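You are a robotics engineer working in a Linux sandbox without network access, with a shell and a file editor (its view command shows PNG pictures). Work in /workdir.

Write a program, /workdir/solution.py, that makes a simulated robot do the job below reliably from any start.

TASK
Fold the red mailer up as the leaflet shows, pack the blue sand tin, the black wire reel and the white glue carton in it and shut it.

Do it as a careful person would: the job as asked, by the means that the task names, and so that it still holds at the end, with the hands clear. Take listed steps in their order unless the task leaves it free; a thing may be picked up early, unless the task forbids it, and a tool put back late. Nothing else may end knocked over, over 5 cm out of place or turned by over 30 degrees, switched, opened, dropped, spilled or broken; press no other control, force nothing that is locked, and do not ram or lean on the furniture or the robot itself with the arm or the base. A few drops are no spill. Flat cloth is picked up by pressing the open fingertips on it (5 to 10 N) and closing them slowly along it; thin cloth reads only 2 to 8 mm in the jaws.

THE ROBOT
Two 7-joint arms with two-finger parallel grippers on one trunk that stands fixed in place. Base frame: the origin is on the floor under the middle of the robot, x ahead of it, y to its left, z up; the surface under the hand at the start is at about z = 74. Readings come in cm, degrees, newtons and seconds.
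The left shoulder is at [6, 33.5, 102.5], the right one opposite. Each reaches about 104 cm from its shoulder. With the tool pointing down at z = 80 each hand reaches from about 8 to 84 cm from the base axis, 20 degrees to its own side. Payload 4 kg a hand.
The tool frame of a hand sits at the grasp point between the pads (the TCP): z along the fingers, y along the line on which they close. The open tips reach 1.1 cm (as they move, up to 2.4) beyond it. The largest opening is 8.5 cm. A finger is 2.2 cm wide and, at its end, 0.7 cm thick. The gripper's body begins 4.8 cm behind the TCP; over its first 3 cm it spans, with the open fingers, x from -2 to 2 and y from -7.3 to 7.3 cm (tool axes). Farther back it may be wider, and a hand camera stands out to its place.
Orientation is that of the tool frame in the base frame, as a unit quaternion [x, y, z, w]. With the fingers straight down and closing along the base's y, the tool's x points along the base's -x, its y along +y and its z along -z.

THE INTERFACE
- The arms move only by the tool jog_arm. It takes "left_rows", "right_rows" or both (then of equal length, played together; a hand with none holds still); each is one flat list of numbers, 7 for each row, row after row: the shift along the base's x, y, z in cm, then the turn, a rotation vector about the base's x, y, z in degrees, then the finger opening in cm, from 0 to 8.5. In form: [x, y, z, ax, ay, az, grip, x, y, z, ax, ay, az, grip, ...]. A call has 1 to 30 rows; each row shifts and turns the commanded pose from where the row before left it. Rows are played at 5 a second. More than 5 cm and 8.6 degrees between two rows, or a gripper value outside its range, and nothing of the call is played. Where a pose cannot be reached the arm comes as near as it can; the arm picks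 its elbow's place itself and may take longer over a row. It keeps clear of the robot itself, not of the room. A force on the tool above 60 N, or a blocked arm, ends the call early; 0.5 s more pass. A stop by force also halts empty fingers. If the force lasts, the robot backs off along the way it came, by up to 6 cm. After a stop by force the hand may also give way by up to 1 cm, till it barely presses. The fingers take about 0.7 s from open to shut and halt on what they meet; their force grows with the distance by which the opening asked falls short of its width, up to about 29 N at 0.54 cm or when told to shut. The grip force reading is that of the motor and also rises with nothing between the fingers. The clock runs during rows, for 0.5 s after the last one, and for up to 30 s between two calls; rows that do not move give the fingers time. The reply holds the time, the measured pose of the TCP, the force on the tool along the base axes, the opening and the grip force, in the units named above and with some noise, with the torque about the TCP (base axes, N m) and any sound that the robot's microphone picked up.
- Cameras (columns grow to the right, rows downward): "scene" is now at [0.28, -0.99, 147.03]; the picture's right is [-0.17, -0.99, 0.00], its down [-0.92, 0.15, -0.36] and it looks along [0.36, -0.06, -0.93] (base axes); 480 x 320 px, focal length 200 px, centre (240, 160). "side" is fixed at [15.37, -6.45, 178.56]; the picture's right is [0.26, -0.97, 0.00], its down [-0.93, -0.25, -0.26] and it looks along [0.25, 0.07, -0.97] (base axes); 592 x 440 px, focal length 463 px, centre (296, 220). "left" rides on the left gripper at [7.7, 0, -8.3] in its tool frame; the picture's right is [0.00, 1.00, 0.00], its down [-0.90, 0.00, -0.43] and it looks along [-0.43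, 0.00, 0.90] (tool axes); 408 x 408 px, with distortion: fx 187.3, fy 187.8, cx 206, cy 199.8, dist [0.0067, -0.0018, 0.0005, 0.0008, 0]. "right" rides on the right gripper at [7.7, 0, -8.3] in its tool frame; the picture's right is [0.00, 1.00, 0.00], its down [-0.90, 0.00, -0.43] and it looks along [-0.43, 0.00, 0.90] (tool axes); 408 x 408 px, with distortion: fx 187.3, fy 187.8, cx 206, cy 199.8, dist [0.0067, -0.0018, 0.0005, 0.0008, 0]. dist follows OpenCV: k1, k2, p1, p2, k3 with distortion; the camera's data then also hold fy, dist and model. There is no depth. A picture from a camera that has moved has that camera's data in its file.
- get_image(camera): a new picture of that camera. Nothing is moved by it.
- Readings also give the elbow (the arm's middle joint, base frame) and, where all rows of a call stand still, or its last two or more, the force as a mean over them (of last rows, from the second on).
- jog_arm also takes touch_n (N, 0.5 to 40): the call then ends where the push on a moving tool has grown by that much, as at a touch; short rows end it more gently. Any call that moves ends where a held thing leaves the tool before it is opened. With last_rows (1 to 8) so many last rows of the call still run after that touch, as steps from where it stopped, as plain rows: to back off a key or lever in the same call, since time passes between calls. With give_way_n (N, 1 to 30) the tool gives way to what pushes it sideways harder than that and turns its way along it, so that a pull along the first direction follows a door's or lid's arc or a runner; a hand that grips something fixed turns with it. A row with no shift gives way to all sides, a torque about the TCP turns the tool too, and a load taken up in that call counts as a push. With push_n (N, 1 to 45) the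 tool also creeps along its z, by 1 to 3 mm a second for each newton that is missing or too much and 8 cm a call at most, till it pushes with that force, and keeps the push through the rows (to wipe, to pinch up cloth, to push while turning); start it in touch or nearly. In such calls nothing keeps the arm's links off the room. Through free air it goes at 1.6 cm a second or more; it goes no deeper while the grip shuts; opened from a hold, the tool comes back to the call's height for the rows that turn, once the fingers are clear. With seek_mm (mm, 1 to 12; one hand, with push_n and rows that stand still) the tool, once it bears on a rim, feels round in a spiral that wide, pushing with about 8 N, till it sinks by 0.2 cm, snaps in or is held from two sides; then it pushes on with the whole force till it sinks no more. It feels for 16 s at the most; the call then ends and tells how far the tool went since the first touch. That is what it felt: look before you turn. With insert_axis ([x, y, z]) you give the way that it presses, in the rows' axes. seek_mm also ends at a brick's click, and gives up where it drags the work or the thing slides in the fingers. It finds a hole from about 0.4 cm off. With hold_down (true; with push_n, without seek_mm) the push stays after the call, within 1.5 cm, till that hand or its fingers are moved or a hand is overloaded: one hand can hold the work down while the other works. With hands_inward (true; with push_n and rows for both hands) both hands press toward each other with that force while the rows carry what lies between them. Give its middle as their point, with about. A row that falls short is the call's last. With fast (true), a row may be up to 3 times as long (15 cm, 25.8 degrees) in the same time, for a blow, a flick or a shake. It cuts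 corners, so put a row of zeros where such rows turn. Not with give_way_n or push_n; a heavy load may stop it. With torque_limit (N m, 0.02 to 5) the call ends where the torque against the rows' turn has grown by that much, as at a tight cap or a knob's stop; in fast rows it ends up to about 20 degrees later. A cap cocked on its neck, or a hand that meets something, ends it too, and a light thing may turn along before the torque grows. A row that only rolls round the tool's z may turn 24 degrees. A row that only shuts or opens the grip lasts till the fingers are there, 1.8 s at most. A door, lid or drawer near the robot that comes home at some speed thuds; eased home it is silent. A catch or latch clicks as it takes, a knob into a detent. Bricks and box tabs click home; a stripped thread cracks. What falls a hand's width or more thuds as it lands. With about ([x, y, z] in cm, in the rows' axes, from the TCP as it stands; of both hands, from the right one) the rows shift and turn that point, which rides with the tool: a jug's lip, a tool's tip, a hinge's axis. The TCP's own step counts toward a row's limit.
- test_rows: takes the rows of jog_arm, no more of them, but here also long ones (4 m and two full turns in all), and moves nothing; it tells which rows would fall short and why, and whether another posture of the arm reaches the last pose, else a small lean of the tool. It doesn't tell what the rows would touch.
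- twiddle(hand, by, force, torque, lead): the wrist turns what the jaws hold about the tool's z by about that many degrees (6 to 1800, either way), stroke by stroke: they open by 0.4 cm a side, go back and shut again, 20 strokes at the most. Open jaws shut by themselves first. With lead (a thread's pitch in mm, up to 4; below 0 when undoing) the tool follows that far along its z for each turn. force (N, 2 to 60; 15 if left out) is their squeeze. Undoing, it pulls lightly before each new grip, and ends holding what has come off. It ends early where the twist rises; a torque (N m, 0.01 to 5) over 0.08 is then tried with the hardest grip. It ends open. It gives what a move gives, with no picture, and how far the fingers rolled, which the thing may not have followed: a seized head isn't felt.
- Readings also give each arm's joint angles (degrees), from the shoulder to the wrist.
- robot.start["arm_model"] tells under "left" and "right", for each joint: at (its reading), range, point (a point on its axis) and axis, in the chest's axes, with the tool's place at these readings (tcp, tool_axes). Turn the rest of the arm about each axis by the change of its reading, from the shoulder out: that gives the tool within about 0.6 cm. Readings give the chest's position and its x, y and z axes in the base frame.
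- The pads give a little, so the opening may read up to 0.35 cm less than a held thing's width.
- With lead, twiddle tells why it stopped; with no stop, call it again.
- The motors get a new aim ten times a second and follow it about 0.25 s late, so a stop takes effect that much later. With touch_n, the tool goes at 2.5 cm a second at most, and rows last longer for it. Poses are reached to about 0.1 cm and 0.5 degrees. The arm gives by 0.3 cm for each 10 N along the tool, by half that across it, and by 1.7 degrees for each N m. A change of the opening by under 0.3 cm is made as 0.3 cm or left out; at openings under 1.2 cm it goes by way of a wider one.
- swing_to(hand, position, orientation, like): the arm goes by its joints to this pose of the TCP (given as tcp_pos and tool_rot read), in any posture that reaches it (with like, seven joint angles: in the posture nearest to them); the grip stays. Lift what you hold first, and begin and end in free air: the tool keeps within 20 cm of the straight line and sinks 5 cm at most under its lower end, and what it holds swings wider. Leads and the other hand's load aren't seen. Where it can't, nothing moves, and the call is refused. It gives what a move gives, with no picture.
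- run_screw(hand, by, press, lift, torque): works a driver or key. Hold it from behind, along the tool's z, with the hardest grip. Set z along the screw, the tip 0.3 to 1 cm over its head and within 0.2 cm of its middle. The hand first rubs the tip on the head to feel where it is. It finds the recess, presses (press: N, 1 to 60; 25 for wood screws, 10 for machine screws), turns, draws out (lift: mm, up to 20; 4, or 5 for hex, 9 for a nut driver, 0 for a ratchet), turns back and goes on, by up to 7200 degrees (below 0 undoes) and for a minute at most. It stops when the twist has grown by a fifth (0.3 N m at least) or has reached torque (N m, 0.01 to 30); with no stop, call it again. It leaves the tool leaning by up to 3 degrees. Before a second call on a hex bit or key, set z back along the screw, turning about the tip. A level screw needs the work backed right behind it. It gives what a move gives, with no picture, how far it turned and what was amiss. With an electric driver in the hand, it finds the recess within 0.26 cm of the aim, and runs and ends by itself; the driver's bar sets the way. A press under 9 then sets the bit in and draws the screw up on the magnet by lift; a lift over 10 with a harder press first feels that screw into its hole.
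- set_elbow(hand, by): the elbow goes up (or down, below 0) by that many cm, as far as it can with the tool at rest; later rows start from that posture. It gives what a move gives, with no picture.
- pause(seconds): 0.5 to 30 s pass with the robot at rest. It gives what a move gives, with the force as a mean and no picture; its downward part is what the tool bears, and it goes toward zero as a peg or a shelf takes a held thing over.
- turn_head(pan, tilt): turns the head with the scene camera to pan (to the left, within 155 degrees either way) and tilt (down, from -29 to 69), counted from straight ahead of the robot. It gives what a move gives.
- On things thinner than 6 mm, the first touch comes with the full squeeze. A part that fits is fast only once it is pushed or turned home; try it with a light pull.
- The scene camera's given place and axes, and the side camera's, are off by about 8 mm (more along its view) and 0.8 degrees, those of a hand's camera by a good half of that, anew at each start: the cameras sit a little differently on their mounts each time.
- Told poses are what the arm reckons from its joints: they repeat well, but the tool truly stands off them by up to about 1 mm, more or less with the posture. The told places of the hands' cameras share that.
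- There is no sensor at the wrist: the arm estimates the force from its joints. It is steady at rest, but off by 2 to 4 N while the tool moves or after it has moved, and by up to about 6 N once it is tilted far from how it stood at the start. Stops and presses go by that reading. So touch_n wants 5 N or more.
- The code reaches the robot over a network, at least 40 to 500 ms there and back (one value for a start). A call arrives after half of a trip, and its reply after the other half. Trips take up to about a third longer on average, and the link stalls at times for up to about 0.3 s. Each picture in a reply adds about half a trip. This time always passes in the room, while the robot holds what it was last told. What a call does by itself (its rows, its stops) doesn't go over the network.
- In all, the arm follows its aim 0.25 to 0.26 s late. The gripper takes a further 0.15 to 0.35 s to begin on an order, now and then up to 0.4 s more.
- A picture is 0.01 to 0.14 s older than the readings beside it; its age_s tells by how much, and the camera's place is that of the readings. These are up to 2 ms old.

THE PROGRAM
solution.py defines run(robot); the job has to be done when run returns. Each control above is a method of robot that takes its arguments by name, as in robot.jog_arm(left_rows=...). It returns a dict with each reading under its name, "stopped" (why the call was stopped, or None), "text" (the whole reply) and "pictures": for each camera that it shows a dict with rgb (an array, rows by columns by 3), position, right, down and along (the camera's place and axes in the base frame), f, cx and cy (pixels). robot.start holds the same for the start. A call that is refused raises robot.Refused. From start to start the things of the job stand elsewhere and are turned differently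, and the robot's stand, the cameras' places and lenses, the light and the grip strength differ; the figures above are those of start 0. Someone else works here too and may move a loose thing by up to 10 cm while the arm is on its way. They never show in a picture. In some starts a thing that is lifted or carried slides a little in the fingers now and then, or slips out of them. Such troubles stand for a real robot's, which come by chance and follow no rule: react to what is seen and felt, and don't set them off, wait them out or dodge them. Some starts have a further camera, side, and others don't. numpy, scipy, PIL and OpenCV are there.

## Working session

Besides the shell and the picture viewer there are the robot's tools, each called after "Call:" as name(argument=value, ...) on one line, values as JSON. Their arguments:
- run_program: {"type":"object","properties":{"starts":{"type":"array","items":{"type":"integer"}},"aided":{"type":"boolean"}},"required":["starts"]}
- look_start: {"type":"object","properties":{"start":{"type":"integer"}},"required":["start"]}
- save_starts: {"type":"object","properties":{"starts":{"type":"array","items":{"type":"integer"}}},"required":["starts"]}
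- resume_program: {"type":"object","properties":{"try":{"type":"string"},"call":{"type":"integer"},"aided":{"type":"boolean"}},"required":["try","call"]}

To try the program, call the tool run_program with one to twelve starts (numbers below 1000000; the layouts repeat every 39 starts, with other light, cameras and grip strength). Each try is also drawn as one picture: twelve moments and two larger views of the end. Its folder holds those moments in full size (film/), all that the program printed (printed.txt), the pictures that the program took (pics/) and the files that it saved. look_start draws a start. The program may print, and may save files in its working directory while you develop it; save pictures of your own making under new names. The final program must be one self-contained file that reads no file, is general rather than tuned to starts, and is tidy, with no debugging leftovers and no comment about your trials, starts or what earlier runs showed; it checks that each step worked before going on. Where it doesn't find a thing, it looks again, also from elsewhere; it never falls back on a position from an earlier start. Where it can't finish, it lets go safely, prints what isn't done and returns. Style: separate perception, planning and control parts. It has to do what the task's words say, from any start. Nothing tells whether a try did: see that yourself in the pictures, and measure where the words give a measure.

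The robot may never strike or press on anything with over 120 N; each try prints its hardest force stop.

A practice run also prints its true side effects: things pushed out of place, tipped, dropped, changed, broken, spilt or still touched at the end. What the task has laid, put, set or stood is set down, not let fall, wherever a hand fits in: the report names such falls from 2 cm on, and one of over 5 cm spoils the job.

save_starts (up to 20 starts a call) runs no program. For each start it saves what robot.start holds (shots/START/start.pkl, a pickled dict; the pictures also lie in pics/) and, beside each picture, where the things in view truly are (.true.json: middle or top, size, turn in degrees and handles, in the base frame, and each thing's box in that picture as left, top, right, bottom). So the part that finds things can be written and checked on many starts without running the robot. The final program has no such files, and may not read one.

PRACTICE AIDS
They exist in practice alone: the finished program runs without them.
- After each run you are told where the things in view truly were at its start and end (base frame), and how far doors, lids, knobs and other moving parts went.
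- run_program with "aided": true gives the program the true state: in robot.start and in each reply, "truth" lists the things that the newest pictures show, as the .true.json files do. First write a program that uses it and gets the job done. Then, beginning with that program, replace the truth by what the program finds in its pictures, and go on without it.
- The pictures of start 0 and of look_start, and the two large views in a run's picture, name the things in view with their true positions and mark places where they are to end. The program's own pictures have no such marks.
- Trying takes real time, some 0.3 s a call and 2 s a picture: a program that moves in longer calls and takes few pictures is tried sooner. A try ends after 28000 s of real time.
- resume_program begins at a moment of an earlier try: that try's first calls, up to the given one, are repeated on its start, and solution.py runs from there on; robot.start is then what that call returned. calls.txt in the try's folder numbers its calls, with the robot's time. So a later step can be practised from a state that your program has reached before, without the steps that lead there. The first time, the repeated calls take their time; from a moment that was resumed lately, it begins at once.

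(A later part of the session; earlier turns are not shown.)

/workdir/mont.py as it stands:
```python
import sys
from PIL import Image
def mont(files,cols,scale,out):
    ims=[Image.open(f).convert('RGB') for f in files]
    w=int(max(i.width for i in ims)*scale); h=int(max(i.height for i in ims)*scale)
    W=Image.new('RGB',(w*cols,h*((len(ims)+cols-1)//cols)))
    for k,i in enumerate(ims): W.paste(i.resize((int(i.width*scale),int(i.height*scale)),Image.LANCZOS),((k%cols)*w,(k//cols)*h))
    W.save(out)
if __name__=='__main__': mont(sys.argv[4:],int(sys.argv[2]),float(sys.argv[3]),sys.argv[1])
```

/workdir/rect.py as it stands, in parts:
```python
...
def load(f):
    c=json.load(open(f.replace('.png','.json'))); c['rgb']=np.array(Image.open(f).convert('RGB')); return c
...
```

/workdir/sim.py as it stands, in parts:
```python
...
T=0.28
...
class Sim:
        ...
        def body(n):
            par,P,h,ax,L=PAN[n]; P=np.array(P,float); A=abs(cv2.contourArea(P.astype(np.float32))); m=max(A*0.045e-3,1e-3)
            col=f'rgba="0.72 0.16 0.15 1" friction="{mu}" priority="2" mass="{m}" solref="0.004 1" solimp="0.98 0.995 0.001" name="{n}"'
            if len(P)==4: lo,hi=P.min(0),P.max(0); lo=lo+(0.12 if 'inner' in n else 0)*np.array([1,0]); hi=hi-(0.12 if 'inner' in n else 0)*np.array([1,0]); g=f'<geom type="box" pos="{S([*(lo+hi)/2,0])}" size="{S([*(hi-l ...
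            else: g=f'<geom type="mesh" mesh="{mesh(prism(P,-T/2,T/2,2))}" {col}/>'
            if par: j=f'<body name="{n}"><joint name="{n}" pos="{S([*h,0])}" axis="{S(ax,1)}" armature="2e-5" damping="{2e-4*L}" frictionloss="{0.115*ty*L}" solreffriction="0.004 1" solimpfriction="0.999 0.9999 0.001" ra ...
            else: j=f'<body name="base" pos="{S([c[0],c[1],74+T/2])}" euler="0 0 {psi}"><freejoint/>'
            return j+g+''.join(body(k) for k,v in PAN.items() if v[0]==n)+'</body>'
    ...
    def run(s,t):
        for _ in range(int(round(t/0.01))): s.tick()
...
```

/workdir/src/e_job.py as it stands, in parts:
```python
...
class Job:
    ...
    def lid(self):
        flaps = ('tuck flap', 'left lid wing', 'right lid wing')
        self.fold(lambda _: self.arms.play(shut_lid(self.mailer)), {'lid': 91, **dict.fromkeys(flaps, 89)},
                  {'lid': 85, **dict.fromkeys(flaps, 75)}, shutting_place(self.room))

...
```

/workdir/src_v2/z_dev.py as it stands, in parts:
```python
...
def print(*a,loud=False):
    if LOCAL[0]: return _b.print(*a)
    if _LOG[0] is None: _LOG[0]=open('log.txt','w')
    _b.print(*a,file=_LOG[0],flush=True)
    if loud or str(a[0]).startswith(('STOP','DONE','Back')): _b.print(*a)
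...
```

```bash
cd /workdir; ls runs/041_start177/pics/*.png | tail -32 | xargs -n1 basename | tr '\n' ' '; python mont.py /tmp/m.png 3 1.0 runs/041_start177/pics/{248_left,249_right,272_right,274_right,276_right,278_right}.png 2>&1 | tail -1; sed -n '236,254p' runs/041_start177/calls.txt | tr '\n' ';'; awk '/^\[8\]/,/^\[9\]/' runs/031_start16/log.txt | cut -c1-150 | sed -n '12,40p'
```

```text
307_right.png 309_right.png 311_right.png 313_right.png 315_right.png 317_right.png 319_right.png 321_right.png 327_left.png 328_right.png 336_left.png 337_right.png 339_right.png 341_right.png 343_right.png 346_right.png 348_right.png 350_right.png 352_right.png 354_right.png 356_right.png 358_right.png 360_right.png 362_right.png 366_left.png 367_right.png 375_left.png 376_right.png 378_left.png 379_right.png 381_left.png 382_right.png FileNotFoundError: [Errno 2] No such file or directory: 'runs/041_start177/pics/248_left.png'
236 504.1 s jog_arm;237 504.2 s get_image;238 508.2 s jog_arm;239 508.3 s get_image;240 509.5 s jog_arm;241 509.5 s get_image;242 512.5 s jog_arm;243 514.5 s jog_arm;244 516.5 s jog_arm;245 517.8 s jog_arm;246 521.2 s jog_arm;247 524.8 s jog_arm;248 526.6 s jog_arm;249 526.7 s get_image;250 526.8 s get_image;251 529.3 s jog_arm;252 529.3 s get_image;253 530.5 s jog_arm;254 530.6 s get_image;    1 t=582 R(9.0,43.3,2.5)F(2,1,-1)
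    2 t=585 R(9.1,43.3,2.1)F(2,1,-1)g4.77
    3 t=586 R(9.1,43.4,9.1)F(1,3,-1)g4.77
   t=590 STOP stopped in row 12 (right hand): the held thing left the tool; the comm
    0 t=590 R(-2.5,15.7,9.4)F(2,1,-1)
Backing off: the fingers lost their hold
    0 t=594 L(0.2,-17.2,28.5)F(1,2,1) R(-4.1,15.4,25.1)F(0,2,-1)
    0 t=596 L(0.2,-17.2,28.5)F(1,2,0) R(-0.1,17.2,28.6)F(0,0,2)
 see2 t=596 (49.0,8.3,179) q=0.96 err(-0.06,0.09,-0.6) 
  reel c0.15 [45.9  6.5 74.3] s=0.00 err[-5.78 19.46  0.28]
    0 t=600 R(7.0,35.7,29.4)F(-1,1,-2)
    0 t=603 R(4.9,44.7,30.7)F(0,1,1)
  tin c0.2 [ 46.3 -38.9  75. ] s=0.16 err[ -0.3  -51.     0.75]
  reel c0.2 [ 24.9 -19.5  75. ] s=0.16 err[-26.8  -6.5   1. ]
  reel c0.2 [ 47.5 -40.5  74. ] s=0.16 err[ -4.2 -27.5   0. ]
  carton c0.2 [ 46.1 -37.7  75. ] s=0.78 err[-0.  -0.1  0. ] 0
    0 t=608 R(-0.9,41.7,29.4)F(1,3,-1)
    0 t=611 R(-0.9,50.7,30.9)F(1,2,0)
  tin c0.2 [ 46.5 -38.9  75. ] s=0.15 err[ -0.1  -51.     0.75]
  reel c0.2 [ 47.7 -40.3  75. ] s=0.21 err[ -4.  -27.3   1. ]
  reel c0.2 [ 47.3 -40.5  74. ] s=0.21 err[ -4.4 -27.5   0. ]
  carton c0.2 [ 46.1 -37.9  75. ] s=0.76 err[-0.  -0.3  0. ] 0
    0 t=616 R(10.5,41.8,29.1)F(1,2,-1)
    0 t=618 R(10.3,50.8,30.6)F(3,0,1)
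  reel c0.2 [ 46.9 -41.1  75. ] s=0.16 err[ -4.8 -28.1   1. ]
  reel c0.2 [ 46.9 -40.7  74. ] s=0.16 err[ -4.8 -27.7   0. ]
  carton c0.2 [ 46.1 -37.9  75. ] s=0.82 err[-0.  -0.3  0. ] 0
    0 t=626 R(3.3,-3.0,27.0)F(-1,2,1)
    0 t=629 R(-5.5,4.9,30.8)F(-1,2,2)
```

```bash
cd /workdir; P=runs/041_start177/pics; python - <<'E'
import cv2,numpy as np
P='/workdir/runs/041_start177/pics/'
import glob,os
fs=sorted(glob.glob(P+'*.png')); n=[os.path.basename(f) for f in fs]; i=[k for k,x in enumerate(n) if x[:3]>='285']; print([n[k] for k in i[:24]])
E
awk '/^\[8\]/,/^\[9\]/' runs/031_start16/log.txt | cut -c1-150 | sed -n '41,70p'
```

```text
['291_left.png', '292_right.png', '294_right.png', '296_right.png', '298_right.png', '300_right.png', '302_right.png', '304_right.png', '307_right.png', '309_right.png', '311_right.png', '313_right.png', '315_right.png', '317_right.png', '319_right.png', '321_right.png', '327_left.png', '328_right.png', '336_left.png', '337_right.png', '339_right.png', '341_right.png', '343_right.png', '346_right.png']
  tin c0.2 [46.9 11.9 75. ] s=0.96 err[ 0.3  -0.21  0.75]
  reel c0.2 [ 51.7 -12.3  75. ] s=0.54 err[-0.    0.69  1.  ]
  reel c0.2 [ 51.7 -12.9  74. ] s=0.61 err[-0.    0.09  0.  ]
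  carton c0.2 [45.9 11.9 75. ] s=0.48 err[-0.2  49.49  0.  ] -20
    0 t=634 R(-1.0,16.5,12.5)F(1,1,0)
    0 t=636 R(-4.6,25.9,12.5)F(0,1,-1)
  reel c0.1 [ 52.5 -13.1  75. ] s=0.62 err[ 0.8  -0.11  1.  ]
  reel c0.1 [ 51.7 -13.2  74. ] s=0.78 err[ 0.   -0.21  0.  ]
    0 t=640 R(-2.8,21.5,5.0)F(1,1,0)
    1 t=642 R(-2.9,21.5,1.5)F(1,3,-1)
    2 t=644 R(-2.8,21.5,1.2)F(1,3,-1)g4.80
    3 t=646 R(-2.7,21.6,9.1)F(0,1,0)g4.80
    0 t=650 R(2.4,2.7,9.4)F(1,3,0)g4.80
    0 t=655 R(2.3,2.7,1.6)F(2,2,5)g4.80
    0 t=658 R(2.4,2.7,1.6)F(1,2,-1)
    1 t=661 R(-2.6,20.9,9.6)F(2,1,0)
    0 t=663 L(0.2,-17.2,28.6)F(2,2,0) R(-0.3,17.2,28.6)F(2,-1,0)
 see2 t=663 (49.0,8.3,179) q=0.98 err(-0.05,-0.05,-0.7) 
  reel c0.15 [46.7  5.7 74.3] s=0.72 err[-0.14 -0.02 -0.02]
[9] pack the white glue carton t=663
```

```bash
cd /workdir; python mont.py /tmp/m.png 3 1.1 runs/041_start177/pics/{291_left,292_right,315_right,317_right,319_right,321_right}.png 2>&1 | tail -1
```

```text
(no output)
```

View /tmp/m.png

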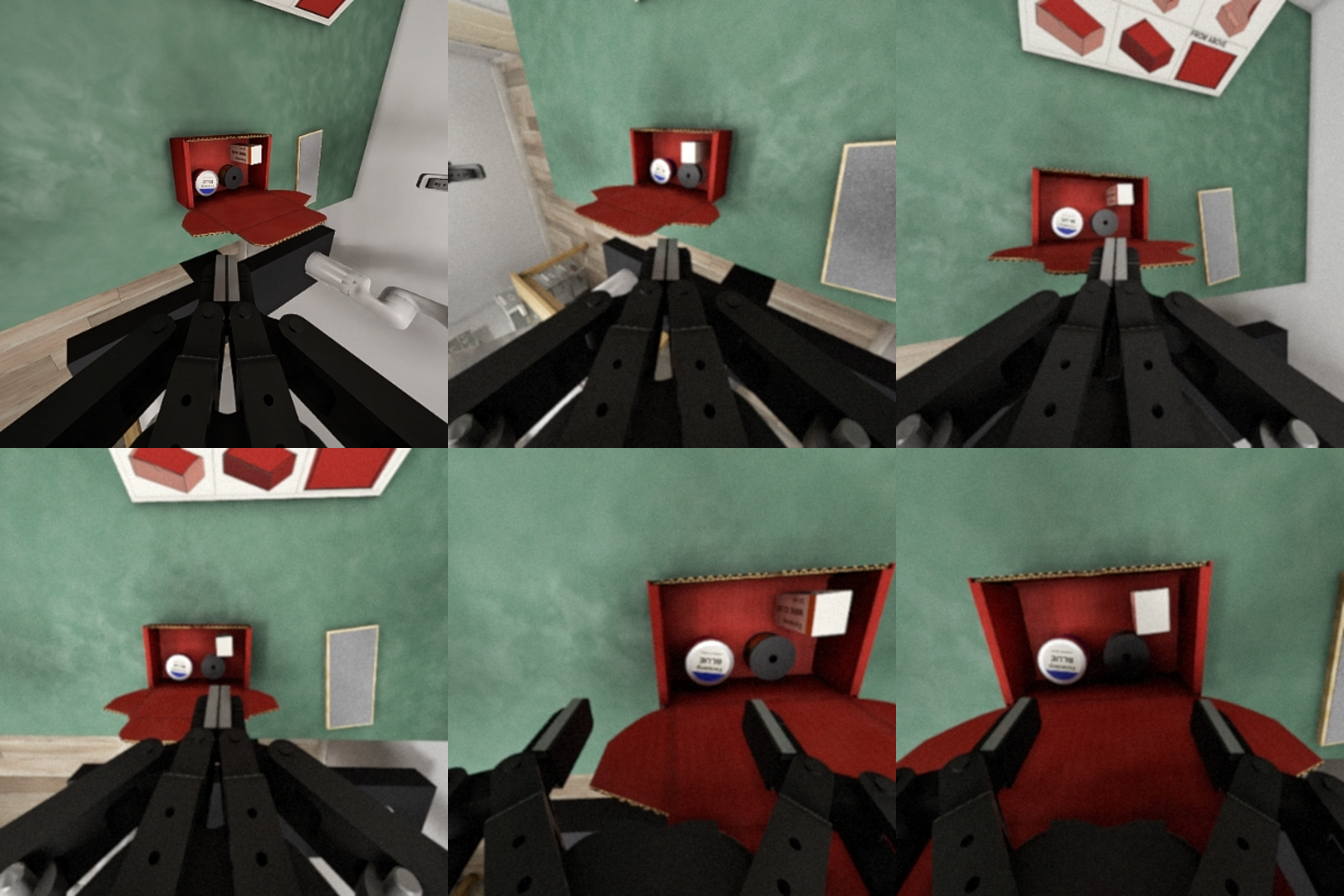

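```bash
cd /workdir; cat sim.py | cut -c1-260; cat loc.py | cut -c1-220
```

```text
"""Local replica of the robot and the mailer (for path design only)."""
import numpy as np, mujoco, pickle, json, glob, cv2, copy
from scipy.spatial.transform import Rotation as Rot
from PIL import Image
exec(open('/workdir/arm.py').read().split("if __name__")[0])
T=0.28
def rect(x0,x1,y0,y1): return [(x0,y0),(x1,y0),(x1,y1),(x0,y1)]
def mir(P,sx=1,sy=1): return [(x*sx,y*sy) for x,y in P]
EAR=[(5.98,9),(11.27,9),(11.27,11.8),(9.7,14.15),(5.98,14.15)]
WING=[(11.8,8.21),(12.4,9.7),(13.7,11.3),(15.2,12.4),(16.8,13.1),(20.1,13.1),(21.75,8.21)]
TUCK=[(22.42,-7.65),(26,-7.65),(27.05,-7.2),(27.5,-6.1),(27.5,6.1),(27.05,7.2),(26,7.65),(22.42,7.65)]
PAN={'base':(None,rect(-5.65,5.65,-9.33,9.33),None,None,0),
 'front wall':('base',rect(-11.42,-5.65,-9,9),(-5.65,0),(0,1,0),18),
 'back wall':('base',rect(5.65,11.46,-9,9),(5.65,0),(0,-1,0),18),
 'lid':('back wall',rect(11.46,22.42,-8.21,8.21),(11.46,0),(0,-1,0),16.4),
 'tuck flap':('lid',TUCK,(22.42,0),(0,-1,0),15.3)}
for n,s in(('left',1),('right',-1)):
    PAN[n+' front ear']=('front wall',mir(EAR,-1,s),(-8.6,9*s),(s,0,0),5.3)
    PAN[n+' back ear']=('back wall',mir(EAR,1,s),(8.6,9*s),(s,0,0),5.3)
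    PAN[n+' lid wing']=('lid',mir(WING,1,s),(16.8,8.21*s),(s,0,0),9.9)
    PAN[n+' outer wall']=('base',mir(rect(-5.65,5.65,9.33,15.13),1,s),(0,9.33*s),(s,0,0),11.3)
    PAN[n+' wall top']=(n+' outer wall',mir(rect(-5.3,5.3,15.13,15.8),1,s),(0,15.13*s),(s,0,0),11)
    PAN[n+' inner wall']=(n+' wall top',mir([(-5.3,15.8),(5.3,15.8),(5.05,21.35),(-5.05,21.35)],1,s),(0,15.8*s),(s,0,0),10.6)
def S(v,k=.01): return ' '.join(f'{x*k:.6g}' for x in np.ravel(v))
def prism(P,a,b,axis):
    return [np.insert(np.array(p,float),axis,c) for p in P for c in (a,b)]
def truth0(s):
    D={}
    for f in glob.glob(f'/workdir/shots/{s}/pics/*.true.json'):
        for t in json.load(open(f))['things']: D[t['name']]=t
    return D
class Refused(Exception): pass
class Sim:
    Refused=Refused
    def __init__(s,no,mu=0.33,ty=0.0105,keep=0.495,lag=0.25,pose=None,seed=0):
        s.no=no; s.s0=pickle.load(open(f'/workdir/shots/{no%39}/start.pkl','rb')); D=truth0(no%39); s.keep=keep; s.lag=lag
        c=D['red mailer']['centre']; psi=D['red mailer']['yaw']+90; s.E=E=json.load(open('/workdir/edges.json'))[str(no%39)]
        if pose: c=pose[:2]; psi=pose[2]
        meshes=[]
        def mesh(V): meshes.append(f'<mesh name="m{len(meshes)}" vertex="{S(V)}"/>'); return f'm{len(meshes)-1}'
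        def body(n):
            par,P,h,ax,L=PAN[n]; P=np.array(P,float); A=abs(cv2.contourArea(P.astype(np.float32))); m=max(A*0.045e-3,1e-3)
            col=f'rgba="0.72 0.16 0.15 1" friction="{mu}" priority="2" mass="{m}" solref="0.004 1" solimp="0.98 0.995 0.001" name="{n}"'
            if len(P)==4: lo,hi=P.min(0),P.max(0); lo=lo+(0.12 if 'inner' in n else 0)*np.array([1,0]); hi=hi-(0.12 if 'inner' in n else 0)*np.array([1,0]); g=f'<geom type="box" pos="{S([*(lo+hi)/2,0])}" size="{S([*(hi-lo)/2,T/2])}" {col}/>'
            else: g=f'<geom type="mesh" mesh="{mesh(prism(P,-T/2,T/2,2))}" {col}/>'
            if par: j=f'<body name="{n}"><joint name="{n}" pos="{S([*h,0])}" axis="{S(ax,1)}" armature="2e-5" damping="{2e-4*L}" frictionloss="{0.115*ty*L}" solreffriction="0.004 1" solimpfriction="0.999 0.9999 0.001" range="-100 178"/>'
            else: j=f'<body name="base" pos="{S([c[0],c[1],74+T/2])}" euler="0 0 {psi}"><freejoint/>'
            return j+g+''.join(body(k) for k,v in PAN.items() if v[0]==n)+'</body>'
        blank=body('base')
        fol=mesh(prism([(-1.95,3.7),(-1.45,3.7),(-1.25,1.2),(-1.95,1.2)],-0.8,0.8,0)); fol2=mesh(prism([(-2.35,1.3),(-1.15,1.35),(0.5,0.35),(0.4,-0.45),(-2.2,0.1)],-1.35,1.35,0))
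        link=mesh(prism([(-.45,.4),(.45,-.4),(4.1,4.1),(3.3,4.75)],-1.95,1.95,0)); coup=mesh(prism([(4.9,-.97),(5.5,-.9),(5.6,3.6),(3.9,4.0),(1.7,-.6)],-1.35,1.35,0))
        def hand(h,bit):
            dark=f'rgba="0.05 0.05 0.05 1" contype="{bit}" conaffinity="{7-bit}" mass="0.001" friction="0.7" priority="1" solref="0.004 1" solimp="0.95 0.99 0.001"'
            f=''
            for k in(0,1):
                f+=f'''<body pos="0 0 -0.1384" euler="0 0 {180*k}"><body pos="0 0.0132 0.0609" gravcomp="1"><joint name="{h}a{k}" axis="1 0 0" armature="0.003" damping="0.15" range="-1 47"/>
                <geom name="{h} link{k}" type="mesh" mesh="{link}" {dark}/>
                <body pos="0 0.055 0.0375" gravcomp="1"><joint name="{h}b{k}" pos="0 -0.018 0.0065" axis="1 0 0" armature="0.003"/>
                <geom name="{h} pad{k}" type="box" pos="0 -0.0225 0.03227" size="0.011 0.003 0.01875" {dark.replace('0.05 0.05 0.05','0.2 0.2 0.2')}/>
                <geom name="{h} prong{k}" type="mesh" mesh="{fol}" {dark}/><geom name="{h} knuckle{k}" type="mesh" mesh="{fol2}" {dark}/>
                <geom name="{h} coupler{k}" type="box" pos="0 0.004 -0.018" euler="12 0 0" size="0.0135 0.005 0.02" {dark}/></body></body></body>'''
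            return f'''<body name="{h}" gravcomp="1"><inertial pos="0 0 0" mass="3" diaginertia=".02 .02 .02"/>
            {''.join(f'<joint name="{h}{i}" type="slide" axis="{S(np.eye(3)[i],1)}" stiffness="1500" damping="160"/>' for i in range(3))}<joint name="{h}r" type="ball" stiffness="34" damping="3"/>
            <body gravcomp="1"><geom name="{h} palm" type="cylinder" pos="0 0 -0.105" size="0.0375 0.041" {dark}/><geom name="{h} driver" type="box" pos="0 0 -0.076" size="0.0135 0.062 0.012" {dark}/>
            <geom name="{h} camera" type="box" pos="0.081 0 -0.100" euler="0 -25 0" size="0.021 0.021 0.013" {dark}/><geom name="{h} mount" type="box" pos="0.05 0 -0.135" size="0.04 0.02 0.01" {dark}/>
            <geom name="{h} wrist" type="capsule" fromto="0 0 -0.19 0 0 -0.31" size="0.047" {dark.replace('0.05 0.05 0.05','0.85 0.85 0.85')}/></body>{f}</body>'''
        b=json.load(open('/workdir/boards.json'))[str(no%39)]; b={'centre':b[:2],'yaw':b[2]}
        ya=np.radians(b['yaw']); u=np.array([-np.sin(ya),np.cos(ya)]); bc=np.array(b['centre'][:2])
        goods=f'<body name="refill goods board" pos="{S([*bc,74.5])}" euler="0 0 {b["yaw"]}"><freejoint/><geom name="board" type="box" size=".05 .11 .005" mass=".15" rgba=".7 .55 .35 1"/></body>'
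        for n,o,g,hh in(('blue sand tin',-7.3,'type="cylinder" size=".025 .0155" mass=".1" rgba=".1 .2 .6 1"',1.55),('black wire reel',.3,'type="cylinder" size=".024 .013" mass=".06" rgba=".08 .08 .08 1"',1.3),('white glue carton',7.4,'type="box" size=".033 .0
            goods+=f'<body name="{n}" pos="{S([*(bc+o*u),75+hh])}" euler="0 0 {b["yaw"]}"><freejoint/><geom name="{n}" {g} friction=".6" solref=".004 1"/></body>'
        eq=''.join(f'<joint joint1="{h}a0" joint2="{h}a1" solref=".004 1" solimp=".99 .999 .001"/>'+''.join(f'<joint joint1="{h}b{k}" joint2="{h}a{k}" polycoef="0 -1 0 0 0" solref=".004 1" solimp=".99 .999 .001"/>' for k in(0,1)) for h in('left','right'))
        eq+=''.join(f'<connect name="{n}" body1="{n} inner wall" body2="base" anchor="{S([0,21.35*y,0])}" active="false" solref=".004 1" solimp=".98 .995 .001"/>' for n,y in(('left',1),('right',-1)))
        hs=hand('left',2)+hand('right',4)
        xml=f'''<mujoco><option timestep="0.002" integrator="implicitfast" cone="elliptic" impratio="10"/><asset>{''.join(meshes)}</asset>
        <worldbody><geom name="table" type="box" pos="{S([E+40,20,72])}" size=".4 .7 .02" friction="{mu}" solref=".004 1" solimp=".98 .995 .001" rgba=".25 .42 .33 1"/><geom name="floor" type="plane" size="3 3 1" rgba=".6 .52 .42 1"/>
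        <geom name="leaflet" type="box" pos="{S([E+55.5,12,87])}" euler="0 36 0" size=".002 .21 .16" rgba=".9 .9 .9 1"/>{blank}{goods}{hs}</worldbody><equality>{eq}</equality></mujoco>'''
        s.m=m=mujoco.MjModel.from_xml_string(xml); s.d=d=mujoco.MjData(m)
        for n,y in(('left',1),('right',-1)): m.equality(n).data[3:6]=[0,0.0866*y,0.0025]
        s.names=[n for n in PAN if n!='base']; s.J=np.array([m.joint(n).id for n in s.names]); s.Q=m.jnt_qposadr[s.J]
        s.ty=np.array([PAN[n][4]*ty for n in s.names]); s.rest=np.zeros(len(s.J)); s.D=np.zeros(len(s.J))
        s.H=('left','right'); s.cmd={}; s.g={}; s.ga={}; s.q={}; s.arm={}; s.gq={}
        for h in s.H:
            s.cmd[h]=(np.array(s.s0[h+'_tcp_pos']),Rot.from_quat(s.s0[h+'_tool_rot'])); s.g[h]=s.ga[h]=8.5; s.gq[h]=[]; s.q[h]=np.array(s.s0[h+'_joint angles']); s.arm[h]=ArmModel(s.s0,h)
            s.aim(h,*s.cmd[h],True)
        s.adr={h:(m.joint(h+'0').qposadr[0],m.joint(h+'a0').qposadr[0],m.joint(h+'a0').dofadr[0],m.joint(h+'a1').dofadr[0]) for h in s.H}
        s.touch={}; s.film=[]; s.calls=0; s.fg={h:0 for h in s.H}; s.warn=set(); s.fmax=0; s.click=False; s.every=None; s.view=None
        mujoco.mj_forward(m,d); s.run(0.1); s.start=s.reply(); s.start['arm_model']=s.s0['arm_model']; s.start['pictures']=s.s0['pictures']
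    def aim(s,h,p,R,jump=False):
        a=s.m.joint(h+'0').qposadr[0]; v=np.r_[p/100,R.as_quat(scalar_first=True)]; s.m.qpos_spring[a:a+7]=v
        if jump: s.d.qpos[a:a+7]=v
    def width(s,h):
        a=s.d.qpos[s.adr[h][1]]; return 2*(1.32+3.7*np.cos(a)-4.4*np.sin(a)-0.75)
    def pose(s,h):
        a=s.adr[h][0]; return s.d.qpos[a:a+3]*100,Rot.from_quat(s.d.qpos[a+3:a+7],scalar_first=True)
    def force(s,h):
        a=s.adr[h][0]; v=s.m.joint(h+'0').dofadr[0]; return s.d.qfrc_constraint[v:v+3].copy()
    def tick(s):
        m,d=s.m,s.d; th=np.degrees(d.qpos[s.Q]); s.D=np.maximum(s.D,abs(th)); sb=np.maximum(13,8+s.keep*s.D)
        s.rest=np.clip(s.rest,th-sb,th+sb); s.rest+=(np.clip(s.rest,th-0.85*sb,th+0.85*sb)-s.rest)*0.01/3.5*(s.D>17); m.qpos_spring[s.Q]=np.radians(s.rest); m.jnt_stiffness[s.J]=s.ty*np.interp(s.D,[14,25],[1.3,1])/np.radians(sb)
        for h in s.H:
            while s.gq[h] and s.gq[h][0][0]<=d.time: s.ga[h]=s.gq[h].pop(0)[1]
            f=np.clip((s.width(h)-(s.ga[h] if s.ga[h]>0.01 else -1))*54,-29,29); s.fg[h]=f
            v=d.qvel[s.adr[h][2]]; d.qfrc_applied[list(s.adr[h][2:])]=f*0.052-np.clip(v-np.clip(v,-1.1,1.1),-.5,.5)*1.0
        mujoco.mj_step(m,d,5)
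        for n,y in(('left',1),('right',-1)):
            e=m.equality(n).id
            if not d.eq_active[e]:
                b=d.body(n+' inner wall'); B=d.body('base'); p=B.xmat.reshape(3,3).T@(b.xpos+b.xmat.reshape(3,3)@[0,.2135*y,0]-B.xpos)*100
                if abs(p[1]*y-8.66)<0.2 and p[2]<0.45: d.eq_active[e]=1; s.click=True
        if s.every and d.time>=s.every[0]: s.every[0]+=s.every[1]; s.snap()
    def note(s):
        for c in s.d.contact:
            a,b=s.m.geom(c.geom1).name,s.m.geom(c.geom2).name
            ha,hb=(x.split()[-1].rstrip('01') in('pad','prong','knuckle','link','coupler','palm','driver','camera','mount','wrist') for x in(a,b))
            if hb and not ha: a,b,ha,hb=b,a,hb,ha
            if ha and not(a.split()[-1][:3]=='pad' and not hb): s.touch[a.rstrip('01')+'~'+b]=1
            elif not ha and ('leaflet' in(a,b) or('board' in(a,b) and (a in PAN or b in PAN))): s.touch[a+'~'+b]=1
    def run(s,t):
        for _ in range(int(round(t/0.01))): s.tick()
    def ik(s,h,p,R):
        A=s.arm[h]; q,e,el=A.solve(s.q[h],p,R,n=12); j=(q-s.q[h]+180)%360-180; q=s.q[h]+j; s.q[h]=q
        if e>0.3: s.warn.add(f'{h} unreachable')
        for i in np.where((q<A.lim[:,0]+5)|(q>A.lim[:,1]-5))[0]: s.warn.add(f'{h} joint{i+1} limit')
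        if abs(j).max()>25: s.warn.add(f'{h} joint jump')
        if h=='right' and el[1]<-42: s.warn.add(f'right elbow {el[1]//2*2:.0f}')
        if el[2]<90: s.warn.add(h+' elbow low')
        return el
    def jog_arm(s,left_rows=None,right_rows=None,touch_n=None,**kw):
        rows={h:np.reshape(r,(-1,7)) for h,r in(('left',left_rows),('right',right_rows)) if r is not None}; n=len(next(iter(rows.values()))); stop=None
        for r in rows.values():
            if n>30 or np.linalg.norm(r[:,:3],axis=1).max()>5.001 or np.linalg.norm(r[:,3:6],axis=1).max()>8.6 or r[:,6].min()<0 or r[:,6].max()>8.5: raise Refused('rows')
        s.run(0.15); F0={h:s.force(h) for h in rows}
        for i in range(n):
            N=20 if not touch_n else max(20,int(max(np.linalg.norm(r[i,:3]) for r in rows.values())/2.5*100))
            if all(not r[i,:6].any() for r in rows.values()): N=max(N,*[int(abs(r[i,6]-s.g[h])/8.5*70+s.lag*100) if r[i,6]!=s.g[h] else 0 for h,r in rows.items()])
            for h,r in rows.items():
                if r[i,6]!=s.g[h]: s.gq[h].append((s.d.time+s.lag,r[i,6])); s.g[h]=r[i,6]
            for k in range(1,N+1):
                if k%2==0:
                    for h,r in rows.items(): s.aim(h,s.cmd[h][0]+r[i,:3]*k/N,Rot.from_rotvec(r[i,3:6]*k/N,degrees=True)*s.cmd[h][1])
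                s.tick()
                if k%5==0:
                    for h,r in rows.items():
                        F=s.force(h); s.fmax=max(s.fmax,np.linalg.norm(F)); u=r[i,:3]/(np.linalg.norm(r[i,:3])+1e-9)
                        if np.linalg.norm(F)>60: stop=f'{h}: the force on the tool passed its limit'
                        if touch_n and -(F-F0[h])@u>touch_n: stop=f'{h}: the force changed by as much as was asked'
                    if stop: break
            s.note()
            if stop:
                stop=f'stopped in row {i+1} ({stop})'
                s.run(0.1)
                for h in s.H: s.cmd[h]=(s.pose(h)[0].copy(),s.pose(h)[1]); s.aim(h,*s.cmd[h])
                break
            for h,r in rows.items(): s.cmd[h]=(s.cmd[h][0]+r[i,:3],Rot.from_rotvec(r[i,3:6],degrees=True)*s.cmd[h][1]); s.ik(h,*s.cmd[h])
        s.run(0.5); return s.reply(stop)
    def pause(s,seconds): s.run(min(seconds,6)); return s.reply()
    def preset(s,A,latched=()):
        for i,n in enumerate(s.names):
            for k,(a,D) in A.items():
                if n==k or n.endswith(' '+k): s.d.qpos[s.Q[i]]=np.radians(a); s.rest[i]=a if len(str(k)) else a; s.D[i]=D
        for n in latched: s.d.eq_active[s.m.equality(n).id]=1
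        mujoco.mj_forward(s.m,s.d)
    def set_elbow(s,hand,by):
        q,e,el=s.arm[hand].solve(s.q[hand],*s.cmd[hand],np.array([0,0,1.]),100); s.q[hand]=q; s.run(.3); return s.reply()
    def turn_head(s,pan,tilt): return s.reply()
    def swing_to(s,hand,position,orientation,like=None):
        p=np.array(position); R=Rot.from_quat(orientation); s.q[hand]=s.arm[hand].solve(like,p,R)[0]; s.cmd[hand]=(p,R); s.aim(hand,p,R,True); s.run(.3); return s.reply()
    def truth(s):
        out=[]; d=s.d
        for n in('base','blue sand tin','black wire reel','white glue carton','refill goods board'):
            b=d.body(n); M=b.xmat.reshape(3,3); out.append(dict(name='red mailer' if n=='base' else n,centre=list(np.round(b.xpos*100,1)),yaw=round(np.degrees(np.arctan2(M[1,0],M[0,0])))-(90 if n=='base' else 0),tilt=round(np.degrees(np.arccos(min(1,M[2,2]))))
        return out+[dict(name='red mailer '+n,now=round(float(np.degrees(d.qpos[a])),1)) for n,a in zip(s.names,s.Q)]
    def reply(s,stop=None):
        s.calls+=1; txt=[]
        if s.touch: txt.append('touch: '+', '.join(s.touch))
        if s.warn: txt.append('WARN: '+', '.join(s.warn))
        if s.click: txt.append('heard: click, click')
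        r=dict(t=s.d.time,stopped=stop,text='\n'.join(txt or['t:']),truth=s.truth(),pictures={}); s.touch={}; s.warn=set(); s.click=False
        for k in('chest position','chest axes','head pan, tilt'): r[k]=s.s0[k]
        for h in s.H:
            p,R=s.pose(h); F=list(s.force(h)); r.update({h+'_tcp_pos':list(p),h+'_tool_rot':list(R.as_quat()),h+'_contact_force':F,h+'_mean force':F,h+'_gripper_width':max(0,s.width(h)),h+'_gripper_force':max(0,s.fg[h]),h+'_joint angles':list(s.q[h]),h+'_elbow
        return r
    def render(s,c,W,H,skip=()):
        u,v=np.meshgrid(np.arange(W)+.5,np.arange(H)+.5); V=np.array(c['along'])+((u-c['cx'])/c['f'])[...,None]*c['right']+((v-c['cy'])/c['f'])[...,None]*c['down']
        V=V.reshape(-1,3); V/=np.linalg.norm(V,axis=1)[:,None]; n=len(V); gid=np.zeros(n,np.int32); dist=np.zeros(n); N=np.zeros(3*n)
        for g in skip: s.m.geom(g).group=5
        mujoco.mj_multiRay(s.m,s.d,np.array(c['position'])/100,V.ravel(),np.array([1,1,1,1,1,0],np.uint8),1,-1,gid,dist,N,n,10.0)
        for g in skip: s.m.geom(g).group=0
        N=N.reshape(-1,3); col=s.m.geom_rgba[gid,:3]; sh=0.62+0.25*N@[-.35,.3,.89]+0.2*abs((N*V).sum(1))
        im=np.where(gid[:,None]<0,.7,col*sh[:,None]).reshape(H,W,3); return (np.clip(im,0,1)*255).astype(np.uint8),gid.reshape(H,W)
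    def get_image(s,camera):
        r=s.reply()
        if camera in s.H:
            p,R=s.pose(camera); c=dict(position=list(p+R.apply([7.7,0,-8.3])),right=R.apply([0,1,0]),down=R.apply([-.902,0,-.432]),along=R.apply([-.432,0,.902]),f=187.5,cx=204,cy=204); W=H=408
        else: c={k:v for k,v in s.s0['pictures'][camera].items() if k!='rgb'}; H,W=s.s0['pictures'][camera]['rgb'].shape[:2]
        c['rgb']=s.render(c,W,H,[camera+' camera',camera+' mount'] if camera in s.H else ())[0]; r['pictures']={camera:c}; return r
    def snap(s,az=None,el=None,dist=None,W=360,H=280):
        az0,el0,d0=s.view or(200,25,40); az=az0 if az is None else az; el=el0 if el is None else el; dist=dist or d0
        B=s.d.body('base'); M=B.xmat.reshape(3,3); az=np.radians(az)+np.arctan2(M[1,0],M[0,0]); el=np.radians(el); al=-np.array([np.cos(az)*np.cos(el),np.sin(az)*np.cos(el),np.sin(el)])
        r=np.cross(al,[0,0,1]); r/=np.linalg.norm(r); c=dict(position=B.xpos*100+[0,0,dist*0.27]-al*dist*2,along=al,right=r,down=np.cross(al,r),f=W*2,cx=W/2,cy=H/2)
        im,g=s.render(c,W,H,['leaflet']); im=(255*(im/255)**.7).astype(np.uint8); e=(g!=np.roll(g,1,0))|(g!=np.roll(g,1,1)); im[e]//=2
        im=np.ascontiguousarray(im); cv2.putText(im,f'{s.d.time:.1f}',(3,14),0,.45,(255,255,0)); s.film.append(im)
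    def save_film(s,out="/workdir/v/a.png",cols=4,last=12):
        F=s.film[:last]
        if not F: return
        F=F+[F[0]*0]*(-len(F)%cols); Image.fromarray(np.vstack([np.hstack(F[i:i+cols]) for i in range(0,len(F),cols)])).save(out)
if __name__=='__main__':
    import sys,time
    t=time.time(); sim=Sim(int(sys.argv[1])); G={'__name__':'sol'}; exec(open('/workdir/solution.py').read(),G)
    if 'PRESET' in G: sim=Sim(int(sys.argv[1]),**G.get('SIMKW',{})); sim.preset(*G['PRESET']); sim.run(.5); sim.start=dict(sim.start,**{k:v for k,v in sim.reply().items() if k=='truth'})
    if len(sys.argv)>2: a=[float(x) for x in sys.argv[2].split(',')]; sim.every=[a[0],a[1]]; sim.view=a[2:] or None
    try: G['run'](sim)
    finally: sim.save_film(); print('real',round(time.time()-t),'sim',round(sim.d.time),'fmax',round(sim.fmax))
"""loc.py START FIRST LAST [v] [noise=..] [seed=..] [film=t0,dt,az,el,dist] : run steps in the replica, with snapshots at step starts."""
import sys,pickle,os,time,copy,numpy as np,mujoco
from sim import Sim
no,first,last=map(int,sys.argv[1:4]); O=dict(a.split('=') if '=' in a else (a,1) for a in sys.argv[4:])
G={'__name__':'sol'}; exec(''.join(open(f'src/{n}.py').read() for n in('a_head','b_see','c_plan','d_control','e_job','z_dev')),G)
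G['VERBOSE'][0]='v' in O; G['NOISE'][0]=float(O.get('noise',0)); G['_rng']=np.random.default_rng(int(O.get('seed',0))); G['LOCAL'][0]=True
sim=Sim(no,**{k:float(O[k]) for k in('mu','ty','keep') if k in O}); t0=time.time(); G['_note'](sim.start); job=G['Job'](sim); G['JOB'].append(job)
KEYS=('rest','D','cmd','g','ga','q','gq','fg')
def save(i):
    os.makedirs('/tmp/snap',exist_ok=True)
    pickle.dump((sim.d,sim.m.qpos_spring.copy(),{k:getattr(sim,k) for k in KEYS},job.mailer,job.room and tuple(job.room),{h:tuple(p) for h,p in job.arms.aims.items()}),open(f'/tmp/snap/{no}_{i}.pkl','wb'))
if first:
    d,sp,K,job.mailer,room,aims=pickle.load(open(f'/tmp/snap/{no}_{first}.pkl','rb')); sim.d=d; sim.m.qpos_spring[:]=sp; sim.__dict__.update(K)
    job.room=G['Room'](*room); job.arms.aims={h:G['Pose'](*p) for h,p in aims.items()}; job.arms.call('pause',seconds=0.5); job.inspect(); job.arms.clicks=0
    for k in('x','y','heading'): job.mailer[k]+=float(O.get(k,0))
if 'film' in O: a=[float(x) for x in O['film'].split(',')]; sim.every=[a[0],a[1]]; sim.view=a[2:] or None
if 'trace' in O:
    ta,tb,dt=map(float,O['trace'].split(',')); _t=sim.tick; nxt=[ta]
    def tick():
        _t()
        if nxt[0]<=sim.d.time<=tb:
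            nxt[0]+=dt; B=sim.d.body('base'); M=B.xmat.reshape(3,3); out=f'{sim.d.time:.1f}'
            for h in sim.H: p,R=sim.pose(h); out+=f" {G['fm']((p+R.apply([0,0,G['tip_reach'](max(0,sim.width(h)))])-B.xpos*100)@M+[0,0,.14],1)}F{G['fm'](sim.force(h)@M,0)}"
            if 'goods' in O: out+=f" tilt{np.degrees(np.arccos(min(1,M[2,2]))):.1f} z{B.xpos[2]*100-74.14:.2f}"+''.join(' '+G['fm']((sim.d.body(n).xpos-B.xpos)@M*100,1) for n in('blue sand tin','white glue carton'))
            print(out,*[f"{G['_ab'](n)}={np.degrees(sim.d.qpos[a]):.0f}" for n,a in zip(sim.names,sim.Q) if G['_ab'](n) in O.get('folds','').split(',')])
    sim.tick=tick
try:
    for i,(what,step) in list(enumerate(job.steps()))[first:last+1]:
        print(f'[{i}] {what} t={sim.d.time:.0f}'); step()
        if 'nosave' not in O and not G['NOISE'][0]: save(i+1)
except G['Trouble'] as e: print('STOPPED',e)
sim.save_film(); print('real',round(time.time()-t0),'sim',round(sim.d.time),'fmax',round(sim.fmax))
```

```bash
cd /workdir; ls /tmp/snap | tr '\n' ' '; cat > drops.py <<'E'
"""drops.py START: where goods land when let fall along the way in (replica)."""
import sys,pickle,numpy as np,mujoco,copy,collections
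from scipy.spatial.transform import Rotation as Rot
from sim import Sim
no=int(sys.argv[1]); sim=Sim(no); rng=np.random.default_rng(0); OUT=[]
for step,(n,hh,yb,tilt) in zip((7,8,9),(('blue sand tin',1.55,-3.9,8),('black wire reel',1.3,2.7,-2),('white glue carton',1.3,0,0))):
    d0,sp,K,mailer,room,aims=pickle.load(open(f'/tmp/snap/{no}_{step}.pkl','rb')); C=collections.defaultdict(list)
    way=[(-2.7,y,0,-1) for y in np.arange(17,yb,-.25)]+([(x,yb,1,0) for x in np.arange(-2.7,2.3,.25)] if step<9 else [])
    for x,y,vx,vy in way:
        sim.d=copy.copy(d0); sim.m.qpos_spring[:]=sp; sim.__dict__.update(copy.deepcopy(K)); d=sim.d; B=d.body('base'); M=B.xmat.reshape(3,3).copy(); o=B.xpos*100-[0,0,.14]
        j=sim.m.body(n).jntadr[0]; a=sim.m.jnt_qposadr[j]; v=sim.m.jnt_dofadr[j]
        R=Rot.from_matrix(M)*Rot.from_euler('zx',[90,-tilt],degrees=True)
        d.qpos[a:a+3]=(o+M@[x,y,8.3+hh])/100; d.qpos[a+3:a+7]=R.as_quat(scalar_first=True); d.qvel[v:v+3]=M@[vx,vy,0]*rng.uniform(0.05,.15); d.qvel[v+3:v+6]=rng.normal(0,.5,3)
        sim.run(2.0); b=d.body(n); B=d.body('base'); M=B.xmat.reshape(3,3); p=(b.xpos-B.xpos)@M*100+[0,0,.14]; A=M.T@b.xmat.reshape(3,3)
        t=np.degrees(np.arccos(np.clip(A[2,2],-1,1))); ins=abs(p[0])<5.6 and abs(p[1])<9
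        k='flat' if t<6 else 'flipped' if t>174 else ('end' if step==9 and abs(A[2,0])>.99 else 'side') if abs(t-90)<5 else 'lean'
        C[('in ' if ins else 'out ')+k].append((x,y,p,t)); OUT.append((n,x,y,p,A))
    print(n,len(way))
    for k,v in C.items(): print('  ',k,len(v),' '.join(f'({x:.0f},{y:.1f})->({p[0]:.1f},{p[1]:.1f},{p[2]:.1f};{t:.0f})' for x,y,p,t in v[::max(1,len(v)//4)]))
pickle.dump(OUT,open('/tmp/drops.pkl','wb'))
E
```

```text
13_1.pkl 13_10.pkl 13_11.pkl 13_12.pkl 13_13.pkl 13_2.pkl 13_3.pkl 13_4.pkl 13_5.pkl 13_6.pkl 13_7.pkl 13_8.pkl 13_9.pkl 22_1.pkl 22_10.pkl 22_11.pkl 22_12.pkl 22_13.pkl 22_14.pkl 22_2.pkl 22_3.pkl 22_4.pkl 22_5.pkl 22_6.pkl 22_7.pkl 22_8.pkl 22_9.pkl 34_1.pkl 34_10.pkl 34_11.pkl 34_12.pkl 34_13.pkl 34_2.pkl 34_3.pkl 34_4.pkl 34_5.pkl 34_6.pkl 34_7.pkl 34_8.pkl 34_9.pkl 38_1.pkl 38_10.pkl 38_11.pkl 38_12.pkl 38_13.pkl 38_14.pkl 38_2.pkl 38_3.pkl 38_4.pkl 38_5.pkl 38_6.pkl 38_7.pkl 38_8.pkl 38_9.pkl 8_1.pkl 8_10.pkl 8_11.pkl 8_12.pkl 8_13.pkl 8_2.pkl 8_3.pkl 8_4.pkl 8_5.pkl 8_6.pkl 8_7.pkl 8_8.pkl 8_9.pkl 
```

```bash
cd /workdir; export OMP_NUM_THREADS=1; time python drops.py 22
```

```text
blue sand tin 104
   out flat 17 (-3,17.0)->(-2.7,15.0,1.5;0) (-3,16.0)->(-2.6,13.7,1.5;0) (-3,15.0)->(-3.1,13.1,1.5;0) (-3,14.0)->(-3.1,13.1,1.5;0) (-3,13.0)->(-2.4,12.3,1.5;0)
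   out side 7 (-3,12.8)->(0.8,12.9,2.5;90) (-3,12.5)->(-7.0,11.7,2.5;90) (-3,12.2)->(1.1,17.5,2.5;90) (-3,12.0)->(-12.9,11.7,2.5;90) (-3,10.8)->(-4.0,11.3,2.5;90) (-3,10.5)->(1.1,11.3,2.5;90) (-3,10.2)->(-2.7,11.5,2.5;90)
   out flipped 4 (-3,11.8)->(-0.7,17.0,1.5;180) (-3,11.5)->(-1.5,19.3,1.6;179) (-3,11.2)->(-2.0,15.6,1.5;180) (-3,11.0)->(-2.4,15.3,1.5;180)
   in side 4 (-3,10.0)->(-3.0,6.7,2.8;90) (-3,8.0)->(2.7,4.7,2.8;90) (-3,7.8)->(-3.0,6.5,2.8;90) (-3,7.2)->(-2.8,6.3,2.8;90)
   in flipped 8 (-3,9.8)->(-2.7,2.5,1.8;180) (-3,9.2)->(-3.0,0.2,1.8;180) (-3,8.8)->(-3.0,-1.4,1.8;180) (-3,8.2)->(-2.7,1.9,1.8;180)
   in flat 64 (-3,7.0)->(-2.7,4.9,1.8;0) (-3,3.0)->(-2.9,1.6,1.8;0) (-3,-1.0)->(-2.8,-2.3,1.8;0) (-2,-3.9)->(0.1,-4.3,1.8;0)
black wire reel 78
   out flat 22 (-3,17.0)->(-2.8,15.5,1.3;0) (-3,15.8)->(-2.7,14.4,1.3;0) (-3,14.5)->(-2.7,13.6,1.3;0) (-3,13.2)->(-2.7,12.1,1.3;0) (-3,10.0)->(-2.7,9.3,7.4;0)
   out flipped 8 (-3,12.0)->(-2.6,14.9,1.3;180) (-3,11.5)->(0.7,18.5,1.3;180) (-3,11.0)->(-1.4,15.5,1.3;180) (-3,10.5)->(-2.7,16.4,1.3;180)
   in flat 39 (-3,9.5)->(-2.7,8.8,7.4;1) (-3,5.0)->(-2.7,4.1,1.6;0) (-3,2.8)->(-2.7,0.8,1.6;0) (-1,2.7)->(1.1,2.7,1.6;0) (2,2.7)->(3.1,2.7,1.6;0)
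   in flipped 6 (-3,9.2)->(-0.8,3.7,1.6;180) (-3,9.0)->(-2.7,3.1,1.6;180) (-3,8.8)->(-3.0,1.7,1.6;180) (-3,8.5)->(-3.0,2.5,1.6;180) (-3,8.2)->(-3.0,2.3,1.6;180) (-3,8.0)->(-3.0,-0.1,1.6;180)
   in side 3 (-3,7.8)->(-0.9,6.5,2.7;90) (-3,7.5)->(-2.5,6.7,2.7;90) (-3,7.2)->(-2.8,5.6,2.7;90)
white glue carton 68
   out flat 15 (-3,17.0)->(-2.6,15.0,1.3;0) (-3,16.2)->(-3.0,15.2,1.3;0) (-3,15.5)->(-2.8,14.6,1.3;0) (-3,14.8)->(-2.9,13.9,1.3;0) (-3,14.0)->(-3.1,13.3,1.3;0)
   out side 4 (-3,13.2)->(-8.1,12.1,1.6;90) (-3,13.0)->(4.1,13.7,1.6;90) (-3,11.0)->(-7.3,10.9,1.6;90) (-3,10.5)->(2.3,11.2,1.6;90)
   out flipped 3 (-3,12.8)->(-6.0,17.3,1.3;180) (-3,12.5)->(-2.9,17.9,1.3;180) (-3,12.0)->(-2.9,18.0,1.3;180)
   out lean 2 (-3,12.2)->(0.1,16.6,1.8;172) (-3,11.5)->(-0.2,16.8,1.8;172)
   out end 5 (-3,11.8)->(-3.2,12.8,3.3;90) (-3,11.2)->(-2.8,12.1,3.3;90) (-3,10.8)->(-3.2,12.1,3.3;90) (-3,10.2)->(-2.7,11.7,3.3;90) (-3,10.0)->(-2.7,11.4,3.3;90)
   in flipped 5 (-3,9.8)->(-2.3,1.1,1.6;180) (-3,9.2)->(-2.6,1.4,1.6;180) (-3,8.5)->(-2.8,0.4,1.6;180) (-3,8.0)->(-3.4,-0.2,1.6;180) (-3,7.8)->(-2.5,-0.3,1.6;180)
   in end 8 (-3,9.5)->(-2.9,6.4,3.6;90) (-3,8.8)->(-2.9,6.4,3.6;90) (-3,7.0)->(-1.8,2.8,3.6;90) (-3,6.5)->(-3.1,3.1,3.6;90)
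   in side 2 (-3,8.2)->(-1.7,0.4,1.9;90) (-3,7.5)->(-3.3,-1.0,1.9;90)
   in flat 24 (-3,6.2)->(-1.7,4.9,1.6;0) (-3,4.5)->(-2.7,3.8,1.6;0) (-3,3.0)->(-2.7,1.4,1.6;0) (-3,1.5)->(-2.5,0.4,1.6;0)
real	0m26.609s
user	0m26.355s
sys	0m0.060s
```

```bash
cd /workdir
cat mkres.py; grep -h "c0.15" runs/04[01]_*/log.txt | awk '{gsub(/s=/,"",$0); print}' | python -c "
import sys,re,collections
S=collections.defaultdict(list)
for l in sys.stdin:
    m=re.match(r'\s*(\w+) c0.15 \[(.*?)\] ([\d.]+)',l); S[m[1]].append(float(m[3]))
for k,v in S.items(): print(k,sorted(v))"; cat evi.py | cut -c1-200
```

```text
"""mkres.py RUN STEP LAST [body] -> /tmp/extra.py : resume with the job state saved at that step; body (python, has job, A, m) runs first"""
import sys,pickle,textwrap,numpy as np
run,step,last=sys.argv[1],int(sys.argv[2]),int(sys.argv[3]); body=sys.argv[4] if len(sys.argv)>4 else 'pass'
m,room=pickle.load(open(f'runs/{run}/state{step}.pkl','rb'))
m={k:float(v) for k,v in m.items()}; room=tuple(map(float,room))
open('/tmp/extra.py','w').write(f'''
FIRST,LAST={step},{last}
def RESUME(job):
    job.mailer={m!r}; job.room=Room(*{room!r}); A=job.arms; m=job.mailer
{textwrap.indent(body,'    ')}
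''')
tin [0.0, 0.0, 0.0, 0.0, 0.0, 0.0, 0.0, 0.0, 0.0, 0.0, 0.0, 0.0, 0.0, 0.0, 0.0, 0.0, 0.0, 0.0, 0.0, 0.0, 0.0, 0.0, 0.0, 0.0, 0.0, 0.92, 0.95, 0.95, 0.96, 0.96, 0.96, 0.97, 0.97, 0.97, 0.97, 0.97, 0.97, 0.97, 0.97, 0.97, 0.97, 0.97, 0.97, 0.97, 0.97, 0.98, 0.98, 0.98, 0.98]
reel [0.0, 0.0, 0.0, 0.0, 0.0, 0.0, 0.0, 0.0, 0.0, 0.0, 0.0, 0.0, 0.0, 0.0, 0.0, 0.0, 0.0, 0.0, 0.0, 0.0, 0.0, 0.0, 0.0, 0.0, 0.0, 0.66, 0.67, 0.67, 0.69, 0.7, 0.7, 0.7, 0.7, 0.7, 0.7, 0.71, 0.71, 0.72, 0.74, 0.74, 0.74, 0.74, 0.74, 0.75, 0.75, 0.75, 0.76, 0.77, 0.78]
carton [0.02, 0.02, 0.02, 0.02, 0.02, 0.02, 0.04, 0.05, 0.05, 0.06, 0.06, 0.06, 0.06, 0.06, 0.06, 0.06, 0.06, 0.06, 0.07, 0.07, 0.07, 0.07, 0.07, 0.07, 0.07, 0.07, 0.08, 0.26, 0.88, 0.89, 0.89, 0.89, 0.9, 0.9, 0.9, 0.9, 0.9, 0.91, 0.91, 0.91, 0.91, 0.91, 0.91, 0.91, 0.91, 0.91, 0.92, 0.92, 0.92, 0.92, 0.93]
"""evi.py runs..: re-runs find_item on dumped views"""
import sys,pickle,glob,os,numpy as np
G={}; exec(''.join(open(f'/workdir/src/{n}.py').read() for n in('a_head','b_see')),G); G['cv2'].setNumThreads(1)
def one(f):
    raws,(m,name,xr,yr,cell),T,SEEN=pickle.load(open(f,'rb'))
    if name not in T: return
    V=[G['View'](*r) for r in raws]; xr=(xr[0]+2*(cell==0.2 and '026' in f),xr[1]); r=G['find_item'](V,m,name,(xr,yr),cell) if cell!=0.15 else G['match_item'](V,m,name,(xr,yr),cell,74.28); t=T[name]; 
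    return f,name.split()[-1],cell,r.place-c,r.score,bool(xr[0]<c[0]<xr[1] and yr[0]<c[1]<yr[1]),c,G['wrapped'](2*(r.heading-t['yaw']))/2
if __name__=='__main__':
    F=sorted(f for r in sys.argv[1:] for f in glob.glob(f'runs/{r}*/*item.pkl'))
    from multiprocessing import Pool
    with Pool(2) as P: O=[o for o in P.map(one,F,4) if o]
    for cell in(0.2,0.1,0.15):
      for n in('tin','reel','carton'):
        A=[o for o in O if o[2]==cell and o[1]==n]; here=lambda o:o[5] and(o[6][2]>74.6 or cell==0.15)
        P=[o for o in A if here(o)]; N=[o for o in A if not here(o)]
        if P:
          E=np.array([o[3] for o in P]); print(cell,n,len(P),'max',abs(E).max(0).round(2),'rms',np.sqrt((E**2).mean(0)).round(2),'wrong level',int((abs(E[:,2])>0.5).sum()),'score',np.percentile([o[4] 
```

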